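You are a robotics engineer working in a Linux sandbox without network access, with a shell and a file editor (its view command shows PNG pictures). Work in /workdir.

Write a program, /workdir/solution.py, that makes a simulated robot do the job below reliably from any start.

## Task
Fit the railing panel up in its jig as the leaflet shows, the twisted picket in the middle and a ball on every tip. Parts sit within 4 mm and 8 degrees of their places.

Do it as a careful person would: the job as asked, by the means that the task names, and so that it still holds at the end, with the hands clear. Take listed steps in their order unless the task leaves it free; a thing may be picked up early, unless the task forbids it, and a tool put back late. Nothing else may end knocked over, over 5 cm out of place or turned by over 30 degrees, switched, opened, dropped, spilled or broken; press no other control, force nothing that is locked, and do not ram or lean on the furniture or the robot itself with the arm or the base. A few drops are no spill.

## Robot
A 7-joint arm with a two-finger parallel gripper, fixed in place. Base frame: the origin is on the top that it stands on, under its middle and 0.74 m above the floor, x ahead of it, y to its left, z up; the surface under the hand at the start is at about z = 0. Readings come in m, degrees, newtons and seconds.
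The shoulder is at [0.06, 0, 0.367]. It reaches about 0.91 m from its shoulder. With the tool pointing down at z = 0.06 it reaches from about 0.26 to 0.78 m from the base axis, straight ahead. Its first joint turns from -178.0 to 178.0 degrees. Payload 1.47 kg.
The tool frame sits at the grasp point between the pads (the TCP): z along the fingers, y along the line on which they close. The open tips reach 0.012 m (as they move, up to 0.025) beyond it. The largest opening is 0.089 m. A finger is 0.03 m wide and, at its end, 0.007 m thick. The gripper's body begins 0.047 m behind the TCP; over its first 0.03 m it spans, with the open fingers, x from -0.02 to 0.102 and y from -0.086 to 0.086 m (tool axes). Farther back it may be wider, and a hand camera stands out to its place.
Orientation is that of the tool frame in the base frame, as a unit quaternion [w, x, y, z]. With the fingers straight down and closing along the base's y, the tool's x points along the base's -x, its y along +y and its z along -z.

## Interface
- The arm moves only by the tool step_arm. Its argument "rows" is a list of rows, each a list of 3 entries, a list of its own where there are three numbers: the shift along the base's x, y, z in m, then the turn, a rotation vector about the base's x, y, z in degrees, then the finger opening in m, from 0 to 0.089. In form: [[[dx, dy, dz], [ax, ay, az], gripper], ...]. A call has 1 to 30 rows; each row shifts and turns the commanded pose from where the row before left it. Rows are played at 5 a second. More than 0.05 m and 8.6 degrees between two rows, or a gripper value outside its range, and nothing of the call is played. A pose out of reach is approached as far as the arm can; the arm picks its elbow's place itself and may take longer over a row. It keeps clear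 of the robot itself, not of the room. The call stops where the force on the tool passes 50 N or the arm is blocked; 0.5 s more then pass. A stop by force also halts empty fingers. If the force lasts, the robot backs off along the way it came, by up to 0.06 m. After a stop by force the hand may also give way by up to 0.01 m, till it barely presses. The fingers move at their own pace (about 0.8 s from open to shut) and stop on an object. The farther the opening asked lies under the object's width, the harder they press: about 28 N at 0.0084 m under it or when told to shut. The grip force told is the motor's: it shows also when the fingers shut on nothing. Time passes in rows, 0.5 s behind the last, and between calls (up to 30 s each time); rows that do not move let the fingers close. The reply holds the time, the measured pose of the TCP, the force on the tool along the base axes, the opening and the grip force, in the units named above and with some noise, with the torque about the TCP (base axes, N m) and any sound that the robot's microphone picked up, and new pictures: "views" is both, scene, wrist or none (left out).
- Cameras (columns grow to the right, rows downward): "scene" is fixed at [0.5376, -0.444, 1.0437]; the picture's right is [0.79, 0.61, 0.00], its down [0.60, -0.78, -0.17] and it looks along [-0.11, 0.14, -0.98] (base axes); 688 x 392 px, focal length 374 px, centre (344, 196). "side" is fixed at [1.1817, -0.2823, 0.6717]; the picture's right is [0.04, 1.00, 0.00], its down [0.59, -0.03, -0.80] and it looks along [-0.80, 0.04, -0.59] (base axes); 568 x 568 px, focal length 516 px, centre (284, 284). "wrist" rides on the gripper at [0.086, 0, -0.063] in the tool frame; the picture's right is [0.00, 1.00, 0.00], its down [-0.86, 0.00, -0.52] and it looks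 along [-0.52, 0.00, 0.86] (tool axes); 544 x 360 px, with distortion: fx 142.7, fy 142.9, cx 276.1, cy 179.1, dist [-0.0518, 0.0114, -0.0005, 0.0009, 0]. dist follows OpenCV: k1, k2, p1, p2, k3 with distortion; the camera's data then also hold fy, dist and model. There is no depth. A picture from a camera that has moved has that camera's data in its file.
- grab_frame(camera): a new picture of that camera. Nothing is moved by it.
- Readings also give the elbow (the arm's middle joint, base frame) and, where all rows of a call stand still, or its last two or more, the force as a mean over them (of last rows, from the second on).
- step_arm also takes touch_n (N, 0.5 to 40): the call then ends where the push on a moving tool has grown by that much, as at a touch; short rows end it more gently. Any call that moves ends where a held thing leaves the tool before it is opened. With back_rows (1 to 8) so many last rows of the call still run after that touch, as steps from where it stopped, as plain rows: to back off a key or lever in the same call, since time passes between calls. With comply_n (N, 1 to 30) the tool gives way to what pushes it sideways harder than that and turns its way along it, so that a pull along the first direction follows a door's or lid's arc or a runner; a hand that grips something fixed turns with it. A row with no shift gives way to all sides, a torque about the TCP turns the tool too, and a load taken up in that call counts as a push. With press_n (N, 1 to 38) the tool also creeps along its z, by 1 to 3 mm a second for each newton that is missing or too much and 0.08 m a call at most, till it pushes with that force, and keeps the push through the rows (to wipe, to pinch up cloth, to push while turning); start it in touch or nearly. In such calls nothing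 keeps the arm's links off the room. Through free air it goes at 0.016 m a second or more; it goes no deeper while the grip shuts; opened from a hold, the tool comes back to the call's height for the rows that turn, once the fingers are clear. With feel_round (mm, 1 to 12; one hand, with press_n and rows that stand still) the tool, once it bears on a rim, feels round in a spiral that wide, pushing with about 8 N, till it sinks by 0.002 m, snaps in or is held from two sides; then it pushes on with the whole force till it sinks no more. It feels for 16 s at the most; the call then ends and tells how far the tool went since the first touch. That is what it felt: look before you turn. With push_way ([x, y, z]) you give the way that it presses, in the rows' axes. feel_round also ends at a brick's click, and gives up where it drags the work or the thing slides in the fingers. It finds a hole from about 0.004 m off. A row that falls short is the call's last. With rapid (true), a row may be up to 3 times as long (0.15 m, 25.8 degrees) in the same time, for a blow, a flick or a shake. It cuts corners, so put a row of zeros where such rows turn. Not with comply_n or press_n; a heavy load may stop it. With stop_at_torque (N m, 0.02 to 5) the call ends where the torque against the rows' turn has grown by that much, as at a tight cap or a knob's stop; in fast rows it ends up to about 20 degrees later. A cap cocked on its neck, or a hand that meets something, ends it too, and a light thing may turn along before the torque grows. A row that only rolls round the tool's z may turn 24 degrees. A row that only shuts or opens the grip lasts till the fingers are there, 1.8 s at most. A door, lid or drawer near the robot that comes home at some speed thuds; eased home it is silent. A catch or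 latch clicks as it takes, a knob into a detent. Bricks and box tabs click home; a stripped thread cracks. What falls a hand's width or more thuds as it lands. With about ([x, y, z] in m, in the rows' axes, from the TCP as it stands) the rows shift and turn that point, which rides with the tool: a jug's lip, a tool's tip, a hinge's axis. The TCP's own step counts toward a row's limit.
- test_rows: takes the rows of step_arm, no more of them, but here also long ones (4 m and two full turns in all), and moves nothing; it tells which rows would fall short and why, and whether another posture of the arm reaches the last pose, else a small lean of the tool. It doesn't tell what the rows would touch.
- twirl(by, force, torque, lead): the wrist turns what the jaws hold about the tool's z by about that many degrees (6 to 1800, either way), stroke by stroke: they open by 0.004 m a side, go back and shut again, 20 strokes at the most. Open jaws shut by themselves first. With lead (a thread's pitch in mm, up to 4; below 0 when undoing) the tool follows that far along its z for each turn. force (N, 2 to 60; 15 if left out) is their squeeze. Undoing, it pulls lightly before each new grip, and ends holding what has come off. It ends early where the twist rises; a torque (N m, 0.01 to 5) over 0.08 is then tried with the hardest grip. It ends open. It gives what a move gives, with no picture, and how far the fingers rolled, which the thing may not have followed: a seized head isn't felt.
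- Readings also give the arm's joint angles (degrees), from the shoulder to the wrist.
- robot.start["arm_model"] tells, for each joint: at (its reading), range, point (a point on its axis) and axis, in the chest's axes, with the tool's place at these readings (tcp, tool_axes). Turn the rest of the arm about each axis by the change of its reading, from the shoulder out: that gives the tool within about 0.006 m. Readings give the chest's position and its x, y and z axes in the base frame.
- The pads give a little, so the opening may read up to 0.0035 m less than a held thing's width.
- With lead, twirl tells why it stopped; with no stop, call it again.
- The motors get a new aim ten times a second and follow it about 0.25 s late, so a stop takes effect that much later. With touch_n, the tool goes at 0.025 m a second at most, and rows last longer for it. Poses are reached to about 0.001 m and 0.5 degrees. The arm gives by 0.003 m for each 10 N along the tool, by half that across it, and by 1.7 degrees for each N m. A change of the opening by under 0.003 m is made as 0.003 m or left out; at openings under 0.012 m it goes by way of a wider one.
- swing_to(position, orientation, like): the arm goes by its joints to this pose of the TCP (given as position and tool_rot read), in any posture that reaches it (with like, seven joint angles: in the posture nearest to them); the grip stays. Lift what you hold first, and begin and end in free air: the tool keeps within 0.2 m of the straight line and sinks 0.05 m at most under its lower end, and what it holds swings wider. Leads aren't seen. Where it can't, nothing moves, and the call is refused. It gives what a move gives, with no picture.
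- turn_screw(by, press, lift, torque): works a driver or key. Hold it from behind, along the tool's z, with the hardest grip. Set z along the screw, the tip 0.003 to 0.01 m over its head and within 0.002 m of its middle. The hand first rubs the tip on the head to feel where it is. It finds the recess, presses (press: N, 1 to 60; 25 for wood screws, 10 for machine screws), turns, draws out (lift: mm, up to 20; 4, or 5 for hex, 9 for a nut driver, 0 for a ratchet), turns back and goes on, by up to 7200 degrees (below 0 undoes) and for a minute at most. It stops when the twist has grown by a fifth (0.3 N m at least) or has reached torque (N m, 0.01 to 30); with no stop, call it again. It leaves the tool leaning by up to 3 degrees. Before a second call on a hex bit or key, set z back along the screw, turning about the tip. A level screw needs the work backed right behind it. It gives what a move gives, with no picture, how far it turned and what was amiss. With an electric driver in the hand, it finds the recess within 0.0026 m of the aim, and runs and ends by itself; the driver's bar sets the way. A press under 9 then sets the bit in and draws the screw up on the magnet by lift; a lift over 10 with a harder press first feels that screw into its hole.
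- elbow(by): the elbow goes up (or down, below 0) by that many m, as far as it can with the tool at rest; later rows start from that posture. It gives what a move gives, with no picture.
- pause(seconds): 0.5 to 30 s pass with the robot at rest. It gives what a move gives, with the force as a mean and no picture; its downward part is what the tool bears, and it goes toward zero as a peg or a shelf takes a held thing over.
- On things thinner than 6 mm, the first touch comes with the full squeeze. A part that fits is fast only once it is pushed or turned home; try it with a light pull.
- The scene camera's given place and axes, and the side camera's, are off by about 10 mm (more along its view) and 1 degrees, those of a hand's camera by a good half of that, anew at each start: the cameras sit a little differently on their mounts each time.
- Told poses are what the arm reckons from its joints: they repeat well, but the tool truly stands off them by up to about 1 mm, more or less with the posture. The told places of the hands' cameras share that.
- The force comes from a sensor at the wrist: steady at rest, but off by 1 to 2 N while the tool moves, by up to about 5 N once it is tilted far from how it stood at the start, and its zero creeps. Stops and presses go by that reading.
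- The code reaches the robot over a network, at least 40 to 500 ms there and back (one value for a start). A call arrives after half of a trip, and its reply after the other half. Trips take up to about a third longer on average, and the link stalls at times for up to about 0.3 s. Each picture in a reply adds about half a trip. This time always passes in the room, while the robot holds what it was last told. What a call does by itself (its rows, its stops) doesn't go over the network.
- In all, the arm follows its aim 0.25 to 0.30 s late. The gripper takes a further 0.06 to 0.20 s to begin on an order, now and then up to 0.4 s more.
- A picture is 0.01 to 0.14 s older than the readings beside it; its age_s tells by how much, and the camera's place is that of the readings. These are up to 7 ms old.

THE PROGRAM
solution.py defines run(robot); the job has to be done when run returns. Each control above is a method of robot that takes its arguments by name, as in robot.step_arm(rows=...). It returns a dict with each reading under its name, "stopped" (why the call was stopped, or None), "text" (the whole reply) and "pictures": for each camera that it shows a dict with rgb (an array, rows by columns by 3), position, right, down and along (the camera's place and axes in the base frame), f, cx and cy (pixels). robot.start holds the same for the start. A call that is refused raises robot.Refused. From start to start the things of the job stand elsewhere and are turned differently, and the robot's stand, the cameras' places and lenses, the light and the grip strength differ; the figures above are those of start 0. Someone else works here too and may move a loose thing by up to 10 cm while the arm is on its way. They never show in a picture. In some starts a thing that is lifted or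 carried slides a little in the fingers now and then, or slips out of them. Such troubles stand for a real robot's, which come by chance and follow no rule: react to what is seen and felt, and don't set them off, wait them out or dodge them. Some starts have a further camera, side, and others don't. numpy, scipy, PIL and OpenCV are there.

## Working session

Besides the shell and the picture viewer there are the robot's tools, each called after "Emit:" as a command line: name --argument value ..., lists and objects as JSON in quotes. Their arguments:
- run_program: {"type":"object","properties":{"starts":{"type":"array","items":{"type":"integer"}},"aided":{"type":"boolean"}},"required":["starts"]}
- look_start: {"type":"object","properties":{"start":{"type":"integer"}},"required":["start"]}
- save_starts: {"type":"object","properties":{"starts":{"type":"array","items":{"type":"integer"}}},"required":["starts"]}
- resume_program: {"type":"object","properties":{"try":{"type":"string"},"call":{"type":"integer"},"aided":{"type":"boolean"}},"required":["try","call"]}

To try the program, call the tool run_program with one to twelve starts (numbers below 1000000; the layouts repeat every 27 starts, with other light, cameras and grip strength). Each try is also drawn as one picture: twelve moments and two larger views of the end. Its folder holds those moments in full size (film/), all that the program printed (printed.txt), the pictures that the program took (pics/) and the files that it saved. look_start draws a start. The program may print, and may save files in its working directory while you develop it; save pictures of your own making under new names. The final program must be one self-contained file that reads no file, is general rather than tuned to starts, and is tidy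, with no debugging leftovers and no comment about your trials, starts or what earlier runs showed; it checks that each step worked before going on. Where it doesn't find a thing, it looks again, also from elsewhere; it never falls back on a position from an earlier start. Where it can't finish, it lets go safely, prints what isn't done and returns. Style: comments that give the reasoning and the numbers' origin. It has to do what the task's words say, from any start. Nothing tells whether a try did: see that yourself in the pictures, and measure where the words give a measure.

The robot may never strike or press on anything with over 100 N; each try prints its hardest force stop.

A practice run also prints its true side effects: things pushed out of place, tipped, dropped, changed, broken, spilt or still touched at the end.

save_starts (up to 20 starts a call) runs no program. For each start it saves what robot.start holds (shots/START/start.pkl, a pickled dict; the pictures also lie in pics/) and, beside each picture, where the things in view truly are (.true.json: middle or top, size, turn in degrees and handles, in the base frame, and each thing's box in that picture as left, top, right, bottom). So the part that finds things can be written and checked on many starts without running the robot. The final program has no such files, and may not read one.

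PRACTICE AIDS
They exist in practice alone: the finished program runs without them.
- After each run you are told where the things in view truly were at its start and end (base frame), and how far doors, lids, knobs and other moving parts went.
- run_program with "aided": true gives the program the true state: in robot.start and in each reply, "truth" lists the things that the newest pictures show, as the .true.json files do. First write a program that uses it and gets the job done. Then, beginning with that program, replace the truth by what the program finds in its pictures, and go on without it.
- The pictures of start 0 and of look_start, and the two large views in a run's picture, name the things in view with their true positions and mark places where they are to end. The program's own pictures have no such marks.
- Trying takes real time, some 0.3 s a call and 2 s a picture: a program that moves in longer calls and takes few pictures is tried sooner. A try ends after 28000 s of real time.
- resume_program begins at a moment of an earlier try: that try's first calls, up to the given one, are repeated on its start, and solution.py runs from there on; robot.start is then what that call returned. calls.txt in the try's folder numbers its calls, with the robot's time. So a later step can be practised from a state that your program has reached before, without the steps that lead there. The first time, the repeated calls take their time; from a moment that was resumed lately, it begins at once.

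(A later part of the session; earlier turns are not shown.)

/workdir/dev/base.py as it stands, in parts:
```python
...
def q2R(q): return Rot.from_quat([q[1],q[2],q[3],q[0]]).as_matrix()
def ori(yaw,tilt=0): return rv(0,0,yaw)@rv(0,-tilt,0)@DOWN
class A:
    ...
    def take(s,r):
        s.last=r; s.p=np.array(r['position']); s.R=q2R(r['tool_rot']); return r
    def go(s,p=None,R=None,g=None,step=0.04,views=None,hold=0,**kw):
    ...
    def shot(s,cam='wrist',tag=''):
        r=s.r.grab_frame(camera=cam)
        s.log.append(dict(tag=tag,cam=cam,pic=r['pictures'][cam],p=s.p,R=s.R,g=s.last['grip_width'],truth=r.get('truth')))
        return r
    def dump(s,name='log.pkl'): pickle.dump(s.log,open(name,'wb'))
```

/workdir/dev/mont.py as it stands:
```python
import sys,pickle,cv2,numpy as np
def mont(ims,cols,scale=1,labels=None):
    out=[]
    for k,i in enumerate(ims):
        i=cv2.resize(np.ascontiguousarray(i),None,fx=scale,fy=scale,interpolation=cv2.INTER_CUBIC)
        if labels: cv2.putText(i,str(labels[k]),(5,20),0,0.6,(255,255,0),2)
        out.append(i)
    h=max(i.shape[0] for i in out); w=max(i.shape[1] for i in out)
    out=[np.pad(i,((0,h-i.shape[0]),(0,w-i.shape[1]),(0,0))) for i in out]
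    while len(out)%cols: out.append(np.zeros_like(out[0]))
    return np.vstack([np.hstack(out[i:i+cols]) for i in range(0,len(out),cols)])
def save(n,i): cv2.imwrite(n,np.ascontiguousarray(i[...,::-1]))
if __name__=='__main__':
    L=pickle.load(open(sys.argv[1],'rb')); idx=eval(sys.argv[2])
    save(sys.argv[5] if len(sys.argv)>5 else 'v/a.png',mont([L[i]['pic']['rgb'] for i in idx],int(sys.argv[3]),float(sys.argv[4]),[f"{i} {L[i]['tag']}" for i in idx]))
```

View /workdir/v/b.png

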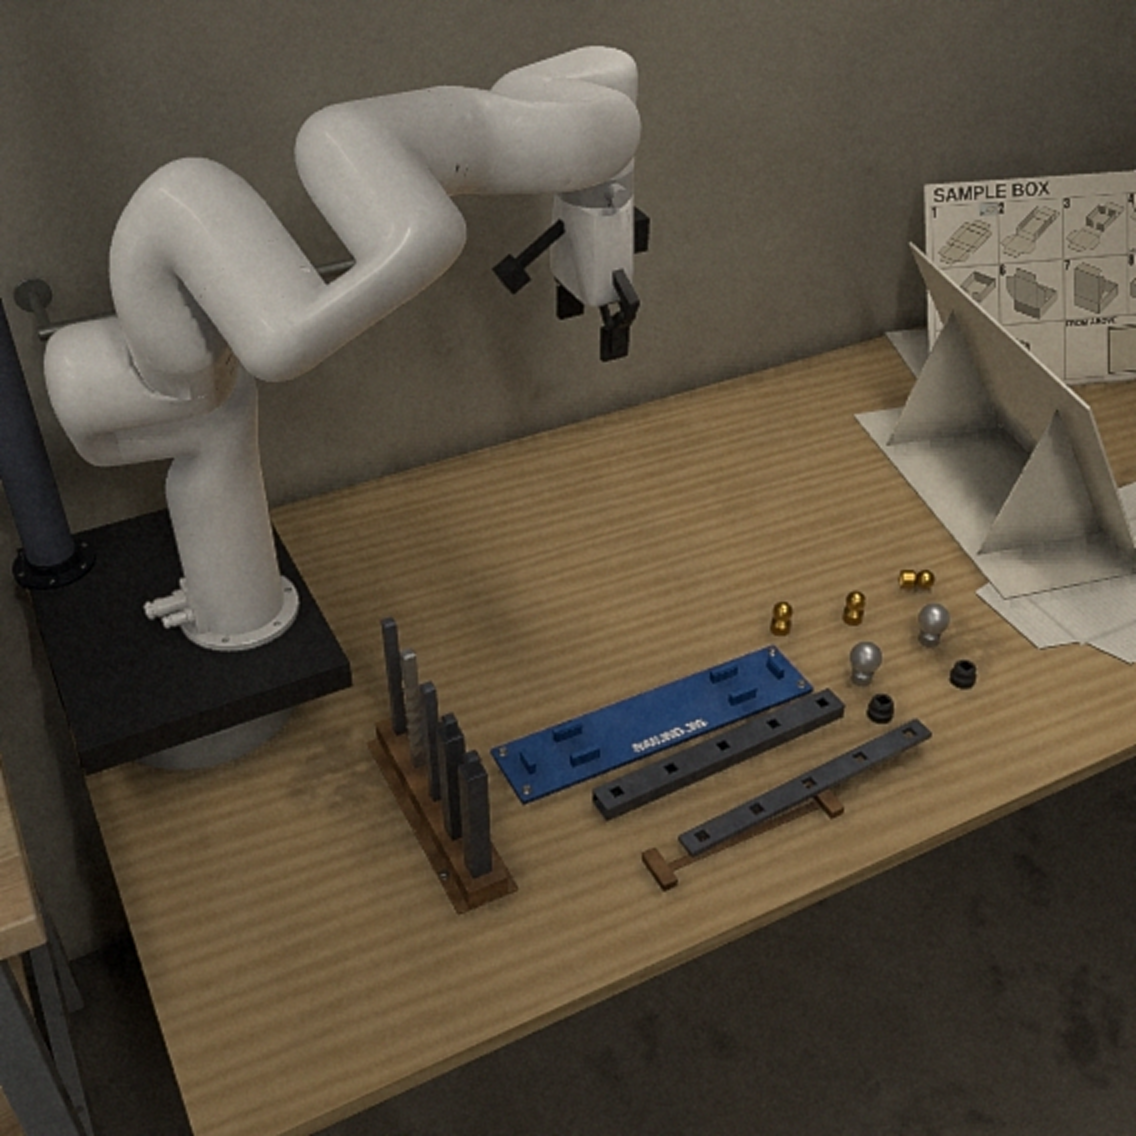

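```bash
cd /workdir; cat > dev/vis0.py <<'E'
import numpy as np, cv2, pickle, sys
sys.path.insert(0,'/workdir/dev')
from mont import *
def proj(pic,P):
    P=np.asarray(P,float); R=np.array([pic['right'],pic['down'],pic['along']])
    q=(P-pic['position'])@R.T; x=q[...,0]/q[...,2]; y=q[...,1]/q[...,2]
    if 'dist' in pic:
        k1,k2,p1,p2,k3=pic['dist']; r2=x*x+y*y; s=1+k1*r2+k2*r2*r2
        x,y=x*s+2*p1*x*y+p2*(r2+2*x*x), y*s+p1*(r2+2*y*y)+2*p2*x*y
    return np.stack([pic['f']*x+pic['cx'],pic.get('fy',pic['f'])*y+pic['cy']],-1)
def plane(pic,o,u,v,w,h,res):
    a,b=np.meshgrid(np.arange(-w/2,w/2,res),np.arange(-h/2,h/2,res))
    P=np.array(o)+a[...,None]*np.array(u)+b[...,None]*np.array(v)
    m=proj(pic,P).astype(np.float32)
    return cv2.remap(pic['rgb'],m[...,0],m[...,1],cv2.INTER_CUBIC)
E
python3 -c "
import sys; sys.path.insert(0,'dev')
from vis0 import *
L=pickle.load(open('runs/005_start2/log.pkl','rb'))
ims=[plane(L[i]['pic'],[0.509,-0.025,0.133],[1,0,0],[0,-.5,-.866],0.46,0.34,0.0005) for i in (2,4,7,5)]
save('v/a.png',mont(ims,2))
L=pickle.load(open('runs/005_start23/log.pkl','rb'))
ims=[]
for i in (1,2,3,4):
    u=proj(L[i]['pic'],[0.829,-0.211,0.012]).astype(int); ims.append(L[i]['pic']['rgb'][max(0,u[1]-50):u[1]+50,u[0]-60:u[0]+60])
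save('v/b.png',mont(ims,2,5))
"
python3 -c "
import pickle
for s in range(27):
    d=pickle.load(open(f'/workdir/shots/{s}/start.pkl','rb')); print(s,d['joint angles'],d['tool_rot'],d['pictures']['wrist']['cx'],d['pictures']['wrist']['f'],d['pictures']['wrist']['dist'][:2])
" | awk 'NR%3==1 || NR>22'

```

```text
0 [-65.4, 2.0, 0.5, 109.2, 0.0, 68.8, 115.1] [0.0, 0.0, 1.0, 0.0] 276.1 142.7 [-0.0518  0.0114]
3 [-54.1, 0.6, -1.0, 110.9, 0.0, 68.5, 124.9] [0.0, 0.001, 1.0, 0.0] 276.1 142.7 [-0.0518  0.0114]
6 [-43.7, -10.8, 17.2, 131.6, 3.7, 58.7, 151.3] [0.0, 0.0, 1.0, 0.0] 276.1 142.7 [-0.0518  0.0114]
9 [82.0, -46.7, -60.9, 130.4, -40.3, 80.0, -140.5] [0.0, 0.0, 1.0, -0.002] 276.1 142.7 [-0.0518  0.0114]
12 [-74.0, -18.8, 4.0, 130.6, 1.4, 68.4, 109.2] [0.0, -0.001, 1.0, 0.001] 276.1 142.7 [-0.0518  0.0114]
15 [-59.6, -16.4, 5.5, 144.0, 2.0, 52.2, 124.6] [0.0, 0.001, 1.0, 0.0] 276.1 142.7 [-0.0518  0.0114]
18 [-78.5, -4.4, 1.5, 132.0, 0.2, 52.4, 102.9] [0.0, 0.0, 1.0, 0.0] 276.1 142.7 [-0.0518  0.0114]
21 [-50.0, -11.7, 25.6, 131.9, 5.8, 58.8, 152.1] [0.0, 0.0, 1.0, 0.0] 276.1 142.7 [-0.0518  0.0114]
22 [-31.0, 5.9, 2.5, 120.3, -0.2, 53.8, 151.4] [0.0, -0.002, 1.0, 0.001] 276.1 142.7 [-0.0518  0.0114]
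23 [79.8, -40.9, -66.0, 122.4, -37.4, 79.6, -151.8] [0.0, 0.0, 1.0, 0.0] 276.1 142.7 [-0.0518  0.0114]
24 [26.6, 3.8, 10.4, 115.2, -0.8, 61.1, -142.7] [0.0, 0.0, 1.0, 0.0] 276.1 142.7 [-0.0518  0.0114]
25 [-98.8, -50.5, 64.5, 122.5, 44.2, 86.5, 130.9] [0.0, 0.001, 1.0, -0.001] 276.1 142.7 [-0.0518  0.0114]
26 [-73.3, 1.1, -0.1, 119.4, 0.0, 59.5, 106.5] [0.0, 0.0, 1.0, 0.0] 276.1 142.7 [-0.0518  0.0114]
```

View /workdir/v/a.png

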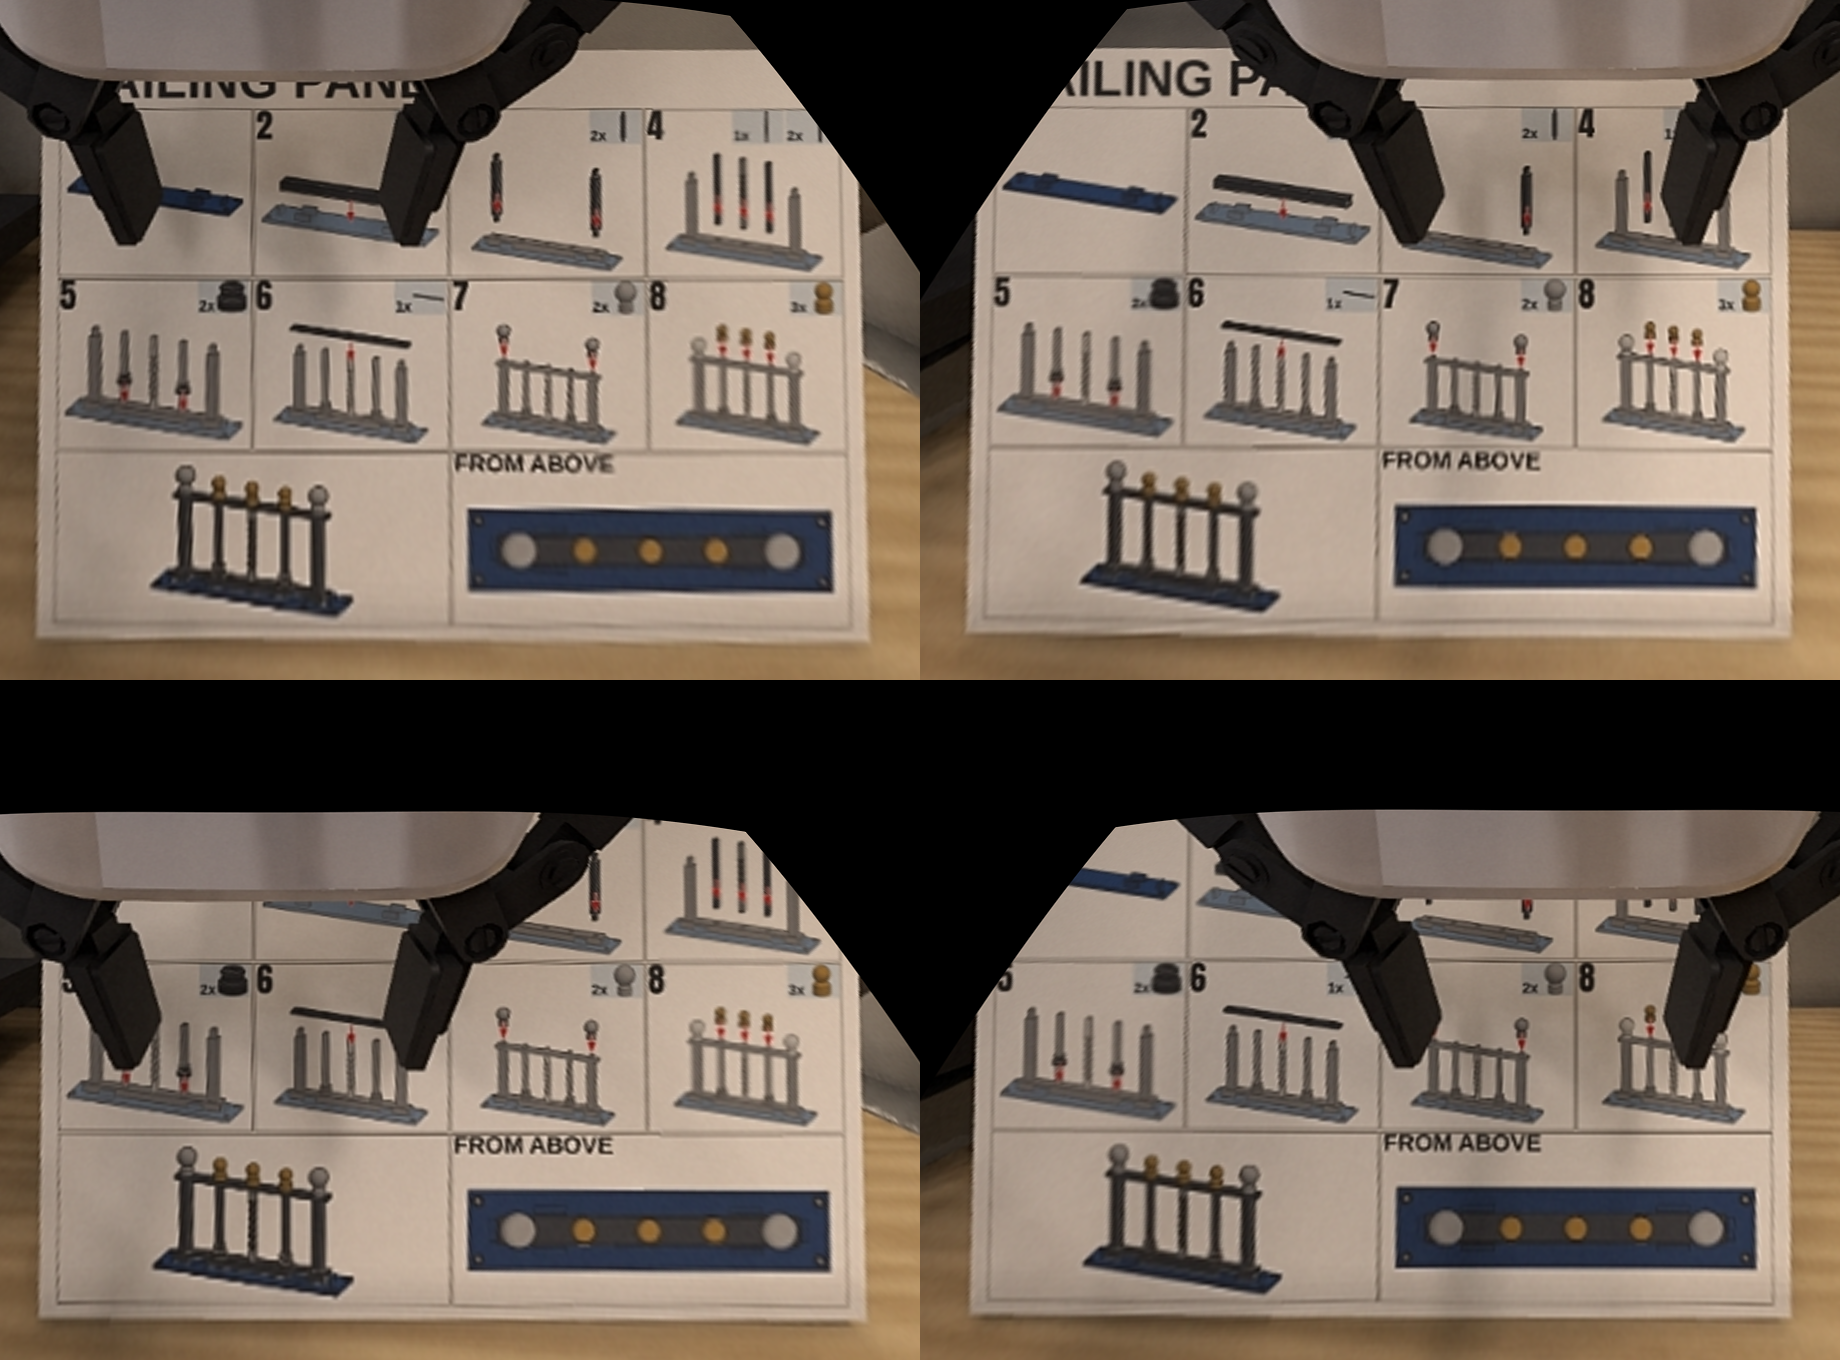

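View /workdir/v/b.png

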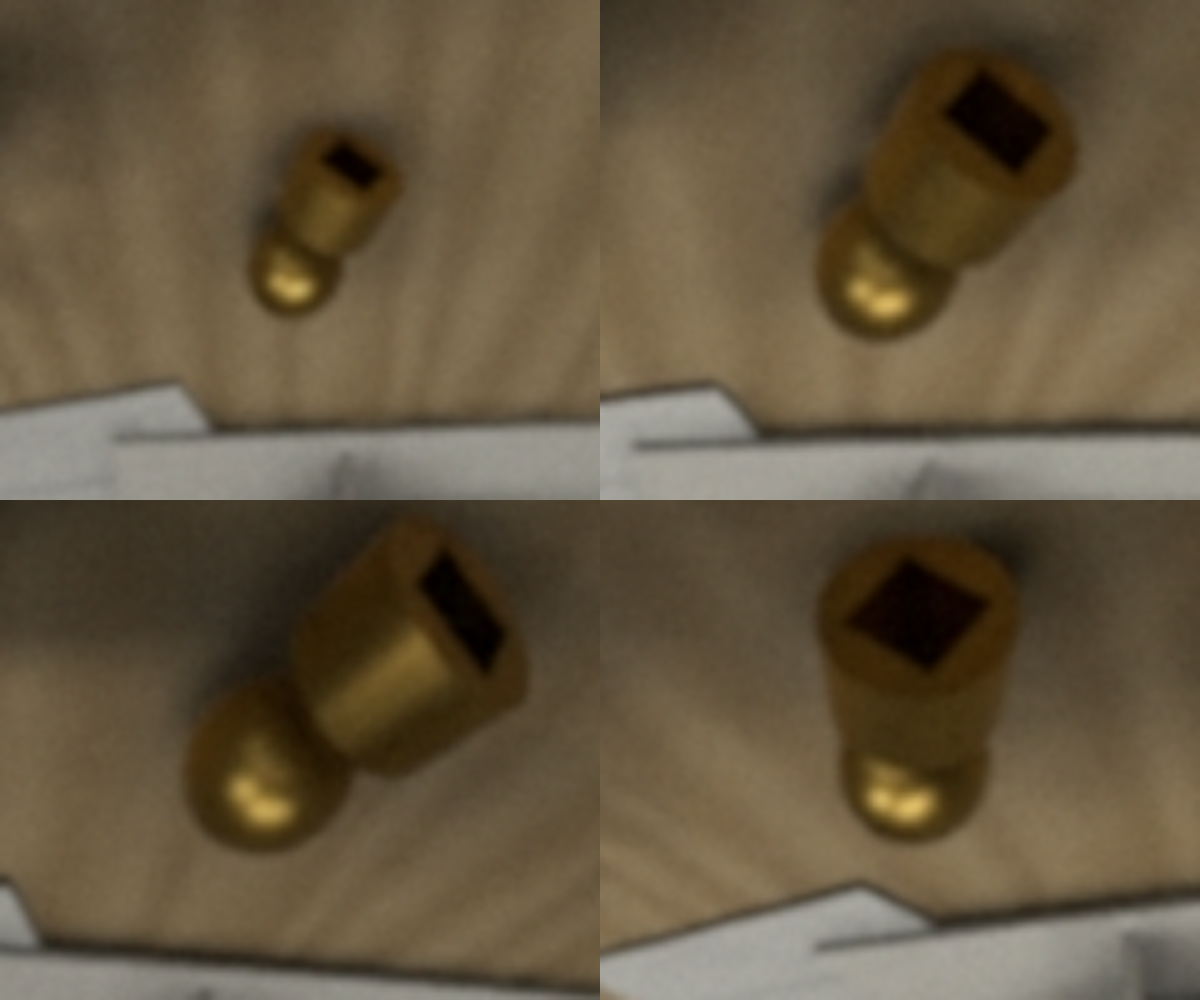

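```bash
cd /workdir; cat dev/base.py > solution.py; cat >> solution.py <<'E'
def run(robot):
    a=A(robot)
    def camat(c,R,tag):
        p=np.array(c)-R@np.array([0.086,0,-0.063])
        r=a.go(p,R,hold=2); print(tag,np.round(a.p-p,4),r['joint angles']); return a.shot(tag=tag)
    a.go(a.p+[0,0,0.45-a.p[2]])
    r=a.take(robot.swing_to(position=[0.45,-0.3,0.42],orientation=[0,0,1,0],like=[-34,0,0,100,0,70,146])); print(r['text'])
    # step response
    for d in [0,0,0.0003,0.0003,0.0003,-0.0003,-0.0003,-0.0003,0.001,-0.001,0.01,0,-0.01,0]:
        r=a.take(robot.step_arm(rows=[[[d,0,0],[0,0,0],0.089]])); print(d,r['position'],r['tool_rot'],r['time'])
    for yaw in (0,90,180):
        a.go([0.45,-0.3,0.3]); a.go(R=ori(yaw))
        for c in ([0.42,-0.30,0.26],[0.30,-0.27,0.14],[0.42,-0.33,0.14],[0.52,-0.28,0.14]):
            if yaw==180 and c[0]<0.35: c=[0.37,-0.27,0.13]
            camat(c,ori(yaw),f'jig{yaw}')
    a.go([0.45,-0.3,0.3]); a.go(R=ori(90))
    camat([0.33,-0.43,0.11],ori(90),'tube'); camat([0.5,-0.43,0.11],ori(90),'tube')
    camat([0.33,-0.52,0.11],ori(90),'flat'); camat([0.5,-0.52,0.11],ori(90),'flat')
    a.go([0.45,-0.3,0.3]); a.go(R=ori(180))
    camat([0.26,-0.30,0.30],ori(180),'rack'); camat([0.25,-0.35,0.285],ori(180),'rack'); camat([0.25,-0.25,0.285],ori(180),'rack')
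    camat([0.36,-0.28,0.22],ori(180,10),'rack')
    a.go([0.35,-0.3,0.35]); a.go(R=ori(0))
    camat([0.10,-0.35,0.285],ori(0),'rack'); camat([0.11,-0.26,0.285],ori(0),'rack')
    a.go([0.35,-0.3,0.35]); a.go([0.42,-0.3,0.3],R=ori(0)); a.go([0.42,-0.19,0.07],R=ori(0,-15))
    for g in (0.089,0.07,0.05,0.035,0.024,0.012,0.0):
        a.go(g=g,hold=5); a.shot(tag=f'g{g}'); print(g,a.last['grip_width'],a.last['finger_force'])
    a.dump()
E
```

```text
(no output)
```

Emit:
run_program --starts '[0]'

```text
start 0: the program ran to its end; ended at 125 s after 89 calls; force stops 0; side effects: none; picture: runs/006_start0/film.png
truly, at the start (base frame, m): punched tube rail middle [0.419, -0.363, 0.01], turned -4.0 degrees; punched flat rail middle [0.392, -0.468, 0.013], turned -5.0 degrees; end post middle [0.17, -0.374, 0.098], turned 0.0 degrees; end post middle [0.17, -0.324, 0.098], turned 0.0 degrees; plain picket middle [0.17, -0.274, 0.094], turned 0.0 degrees; twisted picket middle [0.17, -0.224, 0.094], turned 0.0 degrees; plain picket middle [0.17, -0.174, 0.094], turned 0.0 degrees; cast picket shoe middle [0.667, -0.453, 0.012], turned -28.0 degrees; cast picket shoe middle [0.735, -0.341, 0.012], turned -26.0 degrees; large ball finial middle [0.668, -0.294, 0.026], turned 10.0 degrees; small ball finial middle [0.598, -0.151, 0.02], turned 35.0 degrees; small ball finial middle [0.684, -0.232, 0.02], turned 11.0 degrees; small ball finial middle [0.711, -0.182, 0.02], turned 14.0 degrees; large ball finial middle [0.605, -0.421, 0.026], turned 6.0 degrees
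truly, at the end (base frame, m): punched tube rail middle [0.419, -0.363, 0.01], turned -4.0 degrees; punched flat rail middle [0.392, -0.468, 0.013], turned -5.0 degrees; end post middle [0.17, -0.374, 0.098], turned 0.0 degrees; end post middle [0.17, -0.324, 0.098], turned 0.0 degrees; plain picket middle [0.17, -0.274, 0.094], turned 0.0 degrees; twisted picket middle [0.17, -0.224, 0.094], turned 0.0 degrees; plain picket middle [0.17, -0.174, 0.094], turned 0.0 degrees; cast picket shoe middle [0.667, -0.453, 0.012], turned -28.0 degrees; cast picket shoe middle [0.735, -0.341, 0.012], turned -26.0 degrees; large ball finial middle [0.668, -0.294, 0.026], turned 10.0 degrees; small ball finial middle [0.598, -0.151, 0.02], turned 35.0 degrees; small ball finial middle [0.684, -0.232, 0.02], turned 11.0 degrees; small ball finial middle [0.711, -0.182, 0.02], turned 14.0 degrees; large ball finial middle [0.605, -0.421, 0.026], turned 6.0 degrees; leaflet middle [0.54, 0.12, 0.133], turned 7.0 degrees
.4197] [0.0, 0.0, 1.0, 0.0] 6.4
0.0003 [0.4501, -0.2997, 0.4197] [0.0, 0.0, 1.0, 0.0] 7.3
0.0003 [0.45, -0.2997, 0.4197] [0.0, 0.0, 1.0, 0.0] 8.3
0.0003 [0.4501, -0.2997, 0.4197] [0.0, 0.0, 1.0, 0.0] 9.3
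-0.0003 [0.45, -0.2997, 0.4197] [0.0, 0.0, 1.0, 0.0] 10.2
-0.0003 [0.45, -0.2997, 0.4197] [0.0, 0.0, 1.0, 0.0] 11.2
-0.0003 [0.45, -0.2997, 0.4197] [0.0, 0.0, 1.0, 0.0] 12.2
0.001 [0.4515, -0.2998, 0.4197] [0.0, 0.0, 1.0, 0.0] 13.1
-0.001 [0.4502, -0.2998, 0.4198] [0.0, 0.0, 1.0, 0.0] 14.1
0.01 [0.4599, -0.2998, 0.4203] [0.0, 0.0, 1.0, 0.0] 15.0
0 [0.4598, -0.2998, 0.4201] [0.0, 0.0, 1.0, 0.0] 16.0
-0.01 [0.4499, -0.3003, 0.4199] [0.0, 0.0, 1.0, 0.0] 17.0
0 [0.4501, -0.3002, 0.42] [0.0, 0.0, 1.0, 0.0] 18.0
jig0 [-0.0003  0.      0.0001] [-42.2, 22.0, 9.0, 111.0, -4.5, 47.3, 149.2]
jig0 [-0.0001  0.0003  0.0003] [-47.1, 22.0, 6.5, 138.2, -7.1, 20.1, 145.6]
jig0 [ 0.0007 -0.0001 -0.    ] [-43.2, 38.7, 7.0, 107.4, -7.8, 34.4, 148.7]
jig0 [-0.0004  0.     -0.0003] [-33.7, 47.7, 7.9, 90.7, -8.7, 42.2, 158.1]
jig90 [0.0003 0.0008 0.0001] [-40.6, 2.4, 10.0, 137.9, -0.7, 39.9, 59.9]
jig90 [-0.0002 -0.0007  0.0004] [-50.1, 8.4, 10.2, 162.5, -7.5, 8.9, 57.4]
jig90 [-0.0001  0.0003 -0.0003] [-42.7, 23.5, 7.6, 135.7, -8.8, 21.3, 62.5]
jig90 [-0.0001 -0.0001 -0.0004] [-32.8, 31.5, 9.5, 121.2, -10.8, 28.2, 74.9]
jig180 [-0.0003  0.      0.0004] [-51.4, 0.1, 3.8, 140.4, -0.2, 39.5, -47.5]
jig180 [-0.0002  0.0001  0.0008] [-57.1, 15.9, 5.4, 152.7, -5.8, 11.5, -46.3]
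jig180 [ 0.0001 -0.0008 -0.0002] [-56.1, 22.8, 5.1, 136.7, -5.7, 20.9, -46.2]
jig180 [ 0.0002  0.0004 -0.0001] [-43.2, 27.2, 5.9, 128.5, -6.5, 24.8, -32.2]
tube [ 0.0002 -0.0004  0.0003] [-51.4, 28.7, -0.4, 134.3, 1.7, 16.8, 36.6]
tube [ 0.0007  0.0001 -0.0004] [-37.8, 43.0, -0.2, 105.5, 0.5, 31.5, 51.7]
flat [0.0001 0.0002 0.0007] [-57.8, 36.8, -0.3, 117.6, 0.7, 25.7, 31.4]
flat [-0.0001  0.0004  0.0002] [-43.3, 51.6, -1.4, 88.7, 1.0, 39.5, 45.0]
rack [-0.0005  0.0007  0.0002] [-56.8, -22.1, -12.6, 154.0, -6.2, 48.2, -64.4]
rack [-0.0002  0.      0.0001] [-56.7, -11.1, -17.0, 147.2, -4.4, 43.5, -70.2]
rack [ 0.0001  0.0004 -0.0002] [-58.2, -32.4, -9.9, 164.6, -7.5, 47.4, -61.5]
rack [ 0.0007 -0.0005  0.0002] [-51.8, -2.5, 1.4, 147.5, -11.0, 42.0, -41.6]
rack [0.0002 0.0001 0.0014] [-66.7, -9.5, -3.5, 145.8, -0.7, 43.7, 110.4]
rack [ 0.     -0.0003 -0.0004] [-64.8, -25.6, 2.6, 160.2, 1.4, 45.8, 116.2]
0.089 0.0888 0.2
0.07 0.0699 0.1
0.05 0.05 0.1
0.035 0.0349 0.2
0.024 0.0239 0.1
0.012 0.012 0.1
0.0 0.0 22.1
```

```bash
cd /workdir; head -22 runs/006_start0/printed.txt; python3 -c "
import sys; sys.path.insert(0,'dev')
from vis0 import *
from base import *
L=pickle.load(open('runs/006_start0/log.pkl','rb'))
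for l in L[:26:5]:
    p=l['pic']; Rc=np.array([p['right'],p['down'],p['along']]).T
    print(np.round(l['R'].T@(p['position']-l['p']),4), np.round(l['R'].T@Rc,4).ravel())
save('v/a.png',mont([L[i]['pic']['rgb'] for i in (4,5,7,12,13,14,16,17,19,22,26,27)],3,1.25,(4,5,7,12,13,14,16,17,19,22,26,27)))
"
```

```text
time: 3.7
position: [0.4489, -0.3009, 0.4202]
tool_rot: [0.0, 0.0, 1.0, 0.0]
wrist_force: [0.1, 0.1, -0.2]
wrist_torque: [-0.02, 0.03, -0.01]
grip_width: 0.0888
finger_force: 0.0
joint angles: [-48.4, 2.4, 11.0, 98.9, -0.5, 78.8, 142.6]
elbow: [0.11, -0.0411, 0.658]
chest position: [-0.0002, -0.0002, 0.3671]
chest axes: [[1.0, 0.0, 0.0], [0.0, 1.0, 0.0], [0.0, 0.0, 1.0]]
0 [0.4498, -0.2999, 0.4197] [0.0, 0.0, 1.0, 0.0] 5.5
0 [0.4501, -0.2997, 0.4197] [0.0, 0.0, 1.0, 0.0] 6.4
0.0003 [0.4501, -0.2997, 0.4197] [0.0, 0.0, 1.0, 0.0] 7.3
0.0003 [0.45, -0.2997, 0.4197] [0.0, 0.0, 1.0, 0.0] 8.3
0.0003 [0.4501, -0.2997, 0.4197] [0.0, 0.0, 1.0, 0.0] 9.3
-0.0003 [0.45, -0.2997, 0.4197] [0.0, 0.0, 1.0, 0.0] 10.2
-0.0003 [0.45, -0.2997, 0.4197] [0.0, 0.0, 1.0, 0.0] 11.2
-0.0003 [0.45, -0.2997, 0.4197] [0.0, 0.0, 1.0, 0.0] 12.2
0.001 [0.4515, -0.2998, 0.4197] [0.0, 0.0, 1.0, 0.0] 13.1
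-0.001 [0.4502, -0.2998, 0.4198] [0.0, 0.0, 1.0, 0.0] 14.1
0.01 [0.4599, -0.2998, 0.4203] [0.0, 0.0, 1.0, 0.0] 15.0
[ 0.0851 -0.0005 -0.0614] [-3.000e-04 -8.557e-01 -5.175e-01  1.000e+00 -3.000e-04  0.000e+00
 -2.000e-04 -5.175e-01  8.557e-01]
[ 0.0868 -0.0011 -0.0617] [-3.000e-04 -8.560e-01 -5.170e-01  1.000e+00  4.000e-04 -1.100e-03
  1.100e-03 -5.170e-01  8.559e-01]
[ 0.0869  0.0005 -0.0615] [-9.000e-04 -8.565e-01 -5.161e-01  1.000e+00 -8.000e-04 -3.000e-04
 -1.000e-04 -5.161e-01  8.565e-01]
[ 0.0867 -0.0008 -0.0615] [-7.000e-04 -8.558e-01 -5.172e-01  1.000e+00 -1.000e-04 -1.300e-03
  9.000e-04 -5.172e-01  8.558e-01]
[ 0.085  -0.001  -0.0621] [-1.000e-04 -8.559e-01 -5.170e-01  1.000e+00 -1.000e-04 -1.000e-04
  0.000e+00 -5.170e-01  8.559e-01]
[ 0.0849 -0.0005 -0.062 ] [-6.000e-04 -8.556e-01 -5.177e-01  1.000e+00 -5.000e-04 -5.000e-04
  0.000e+00 -5.177e-01  8.555e-01]
```

View /workdir/v/a.png

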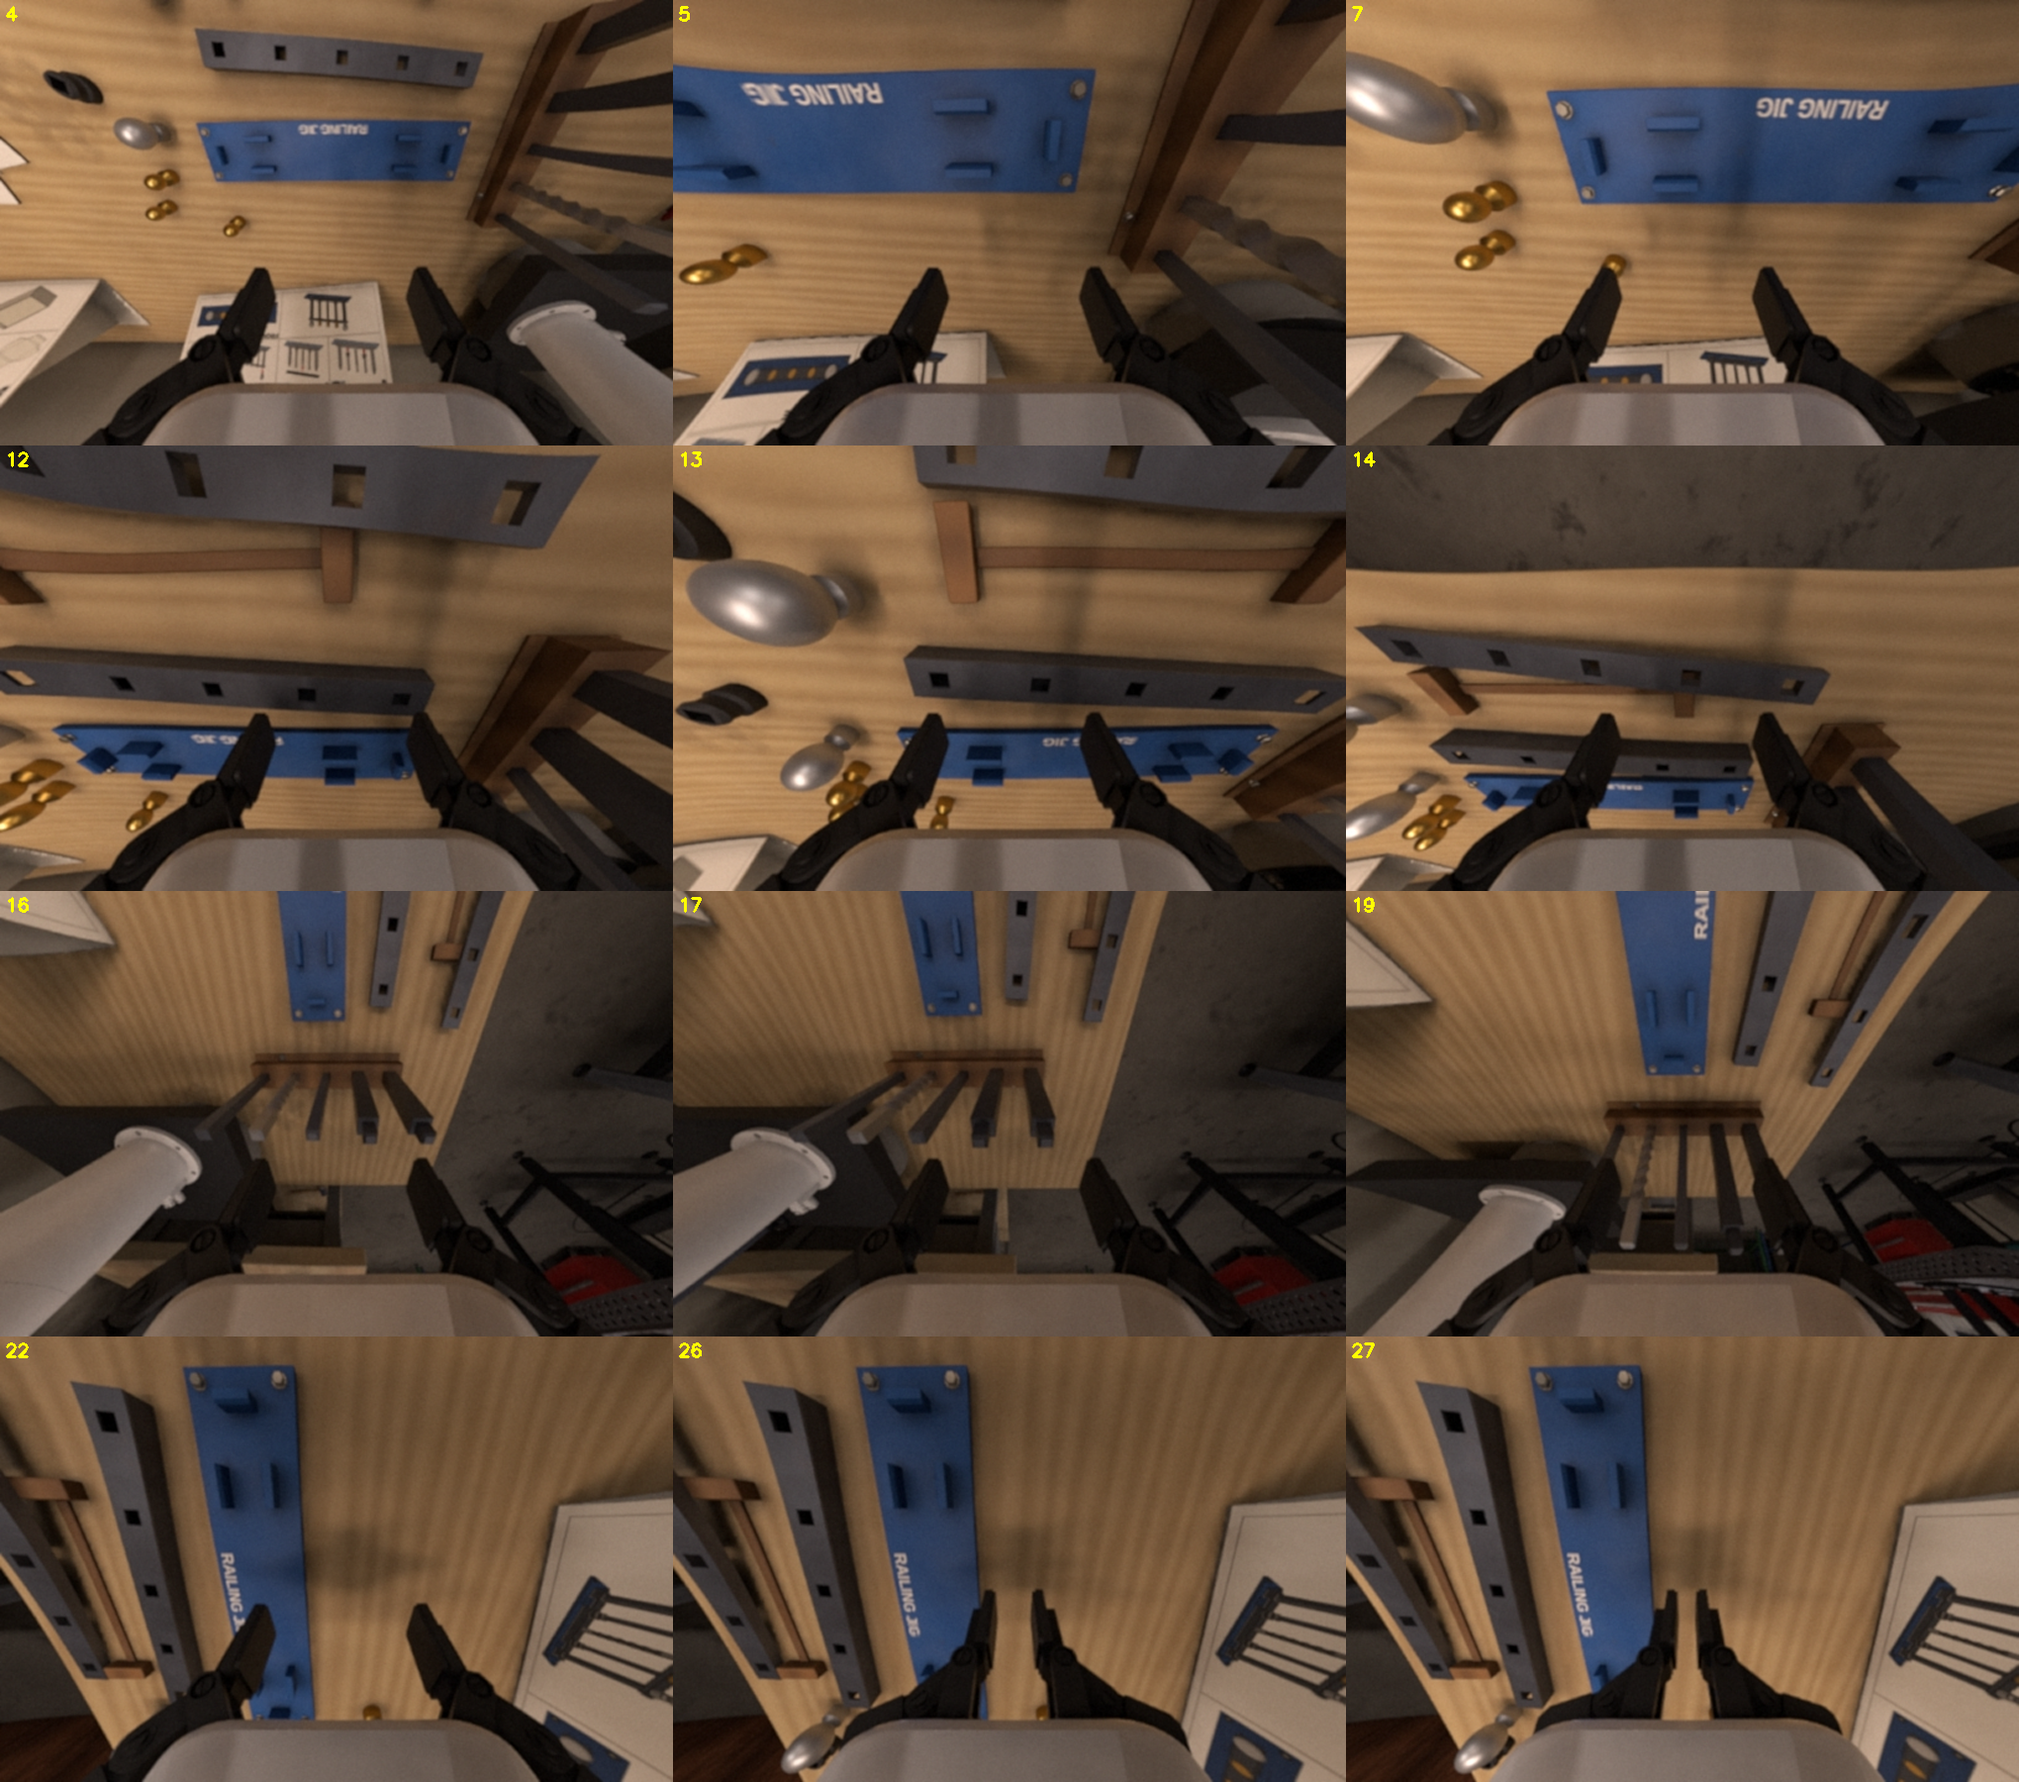

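```bash
cd /workdir; python3 -c "
import sys; sys.path.insert(0,'dev')
from vis0 import *
from base import *
np.set_printoptions(suppress=True,linewidth=150)
M=np.array([[0,-.85568,-.5175],[1,0,0],[0,-.5175,.85568]])
for f in ['runs/006_start0/log.pkl','runs/004_start0/log.pkl','runs/005_start2/log.pkl','runs/005_start23/log.pkl']:
  L=pickle.load(open(f,'rb')); print(f)
  for l in L[:24:2]:
    if l['cam']!='wrist': continue
    p=l['pic']; Rc=np.array([p['right'],p['down'],p['along']]).T; Rt=Rc@M.T
    print(l['tag'],l['p'],np.round(1000*(p['position']-l['p']-Rt@[0.086,0,-0.063]),1), np.round(Rot.from_matrix(Rt@l['R'].T).as_rotvec(degrees=True),2))
for s in range(0,27,3):
    d=pickle.load(open(f'/workdir/shots/{s}/start.pkl','rb'));p=d['pictures']['wrist'];Rc=np.array([p['right'],p['down'],p['along']]).T; Rt=Rc@M.T
    print(s,d['position'],np.round(1000*(p['position']-d['position']-Rt@[0.086,0,-0.063]),1), np.round(Rot.from_matrix(Rt@q2R(d['tool_rot']).T).as_rotvec(degrees=True),2))
"
```

```text
runs/006_start0/log.pkl
jig0 [ 0.5057 -0.3     0.1971] [ 0.9 -0.5 -1.6] [ 0.01  0.   -0.02]
jig0 [ 0.5067 -0.3301  0.077 ] [ 0.7 -0.6 -1.3] [ 0.02 -0.02 -0.04]
jig90 [ 0.4203 -0.2132  0.1971] [ 1.1 -1.2 -1.1] [-0.01 -0.1  -0.02]
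jig90 [ 0.4199 -0.2437  0.0767] [ 0.8 -0.9 -1.2] [-0.08 -0.03 -0.11]
jig180 [ 0.3337 -0.3     0.1974] [ 1.2 -0.4 -1.4] [ 0.02 -0.13 -0.02]
jig180 [ 0.3341 -0.3308  0.0768] [ 1.  -0.4 -1.6] [-0.01 -0.09 -0.05]
tube [ 0.3302 -0.3444  0.0473] [ 1.1 -0.5 -1.3] [ 0.02 -0.08 -0.02]
flat [ 0.3301 -0.4338  0.0477] [ 1.  -1.  -1.3] [ 0.02  0.01 -0.09]
rack [ 0.1735 -0.2993  0.2372] [ 1.2 -0.8 -1.7] [ 0.11 -0.09 -0.03]
rack [ 0.1641 -0.2496  0.2218] [ 1.2 -0.8 -1.6] [ 0.06 -0.04 -0.1 ]
rack [ 0.1862 -0.3499  0.2234] [ 1. -1. -1.] [-0.    0.03 -0.01]
g0.089 [ 0.4201 -0.1904  0.0705] [ 0.9 -0.5 -1.3] [-0.01 -0.02 -0.04]
runs/004_start0/log.pkl
over [ 0.5055 -0.2798  0.3377] [ 0.6 -0.6 -1.4] [ 0.01 -0.02 -0.04]
leaf2 [ 0.4199 -0.0455  0.24  ] [ 1.1 -0.8 -1.7] [-0.13 -0.06 -0.09]
up [ 0.5061 -0.2791  0.2882] [ 0.6 -0.8 -1.4] [ 0.02 -0.1  -0.02]
jig1 [ 0.3557 -0.3199  0.0668] [ 1.  -0.7 -1.4] [-0.02  0.02 -0.03]
rails [ 0.4363 -0.4204  0.067 ] [ 0.7 -0.7 -1.4] [-0.02  0.05 -0.1 ]
balls2 [ 0.7026 -0.3     0.0907] [ 0.6 -0.6 -1.4] [ 0.04  0.03 -0.11]
up [ 0.4353 -0.28    0.3373] [ 0.8 -1.1 -1. ] [-0.05 -0.01 -0.05]
rack2 [ 0.1696 -0.346   0.2371] [ 0.6 -0.4 -1.4] [-0.03 -0.04  0.  ]
runs/005_start2/log.pkl
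over [ 0.5368 -0.25    0.3375] [-0.1 -1.2 -1.6] [-0.01  0.08 -0.04]
leaf [ 0.4193 -0.0346  0.2223] [ 0.4 -1.5 -1.9] [-0.06 -0.07 -0.07]
leaf [ 0.6001 -0.0348  0.2228] [ 0.4 -1.5 -1.6] [-0.12  0.1  -0.07]
leaf [ 0.5099 -0.0747  0.1635] [ 0.6 -1.3 -1.5] [-0.08  0.09 -0.09]
runs/005_start23/log.pkl
over [ 0.6501 -0.2676  0.2697] [ 0.1 -1.  -1.4] [0.1  0.14 0.01]
b [ 0.832  -0.2476  0.1067] [-0.1 -0.7 -1.8] [ 0.04  0.1  -0.06]
b [ 0.8414 -0.2222  0.0962] [ 0.  -0.8 -1.5] [ 0.13  0.14 -0.08]
0 [0.2658, -0.4399, 0.3596] [ 0.6 -0.7 -1.2] [ 0.01 -0.02 -0.02]
3 [0.3338, -0.3926, 0.3592] [ 0.5 -0.7 -1. ] [-0.05  0.    0.12]
6 [0.4275, -0.1769, 0.3057] [-1.1 -0.1 -1.2] [ 0.08  0.08 -0.06]
9 [0.4366, 0.0302, 0.3379] [ 0.8 -0.3 -1.2] [ 0.05 -0.02  0.09]
12 [0.1922, -0.3537, 0.3591] [-1.3 -0.1 -1.5] [-0.06  0.01 -0.01]
15 [0.2737, -0.293, 0.268] [ 0.2 -0.7 -1.3] [-0.08  0.01  0.1 ]
18 [0.1557, -0.4135, 0.2683] [-0.4 -1.1 -1. ] [ 0.03 -0.02 -0.06]
21 [0.4344, -0.1605, 0.3054] [-1.6  0.  -1.7] [-0.08  0.07  0.02]
24 [0.4482, 0.2902, 0.3112] [-0.5 -1.2 -1.2] [-0.02 -0.02  0.01]
```

```bash
cd /workdir; cat >> dev/vis0.py <<'E'
def grid(im,o,w,h,res,step=0.01):
    im=np.ascontiguousarray(im)
    for x in np.arange(np.ceil((o[0]-w/2)/step)*step,o[0]+w/2,step):
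        i=int(round((x-o[0]+w/2)/res)); cv2.line(im,(i,0),(i,8),(255,255,0),1)
        if round(x/step)%2==0: cv2.putText(im,f'{x*1000:.0f}',(i-12,22),0,0.4,(255,255,0),1)
    for y in np.arange(np.ceil((o[1]-h/2)/step)*step,o[1]+h/2,step):
        i=int(round((o[1]+h/2-y)/res)); cv2.line(im,(0,i),(8,i),(255,255,0),1)
        if round(y/step)%2==0: cv2.putText(im,f'{y*1000:.0f}',(10,i+4),0,0.4,(255,255,0),1)
    return im
E
python3 -c "
import sys; sys.path.insert(0,'dev')
from vis0 import *
L=pickle.load(open('runs/006_start0/log.pkl','rb'))
o=[0.43,-0.315,0.004]
ims=[grid(plane(L[i]['pic'],o,[1,0,0],[0,-1,0],0.44,0.17,0.00025),o,0.44,0.17,0.00025) for i in (5,7)]
save('v/a.png',mont(ims,1))
"
```

```text
(no output)
```

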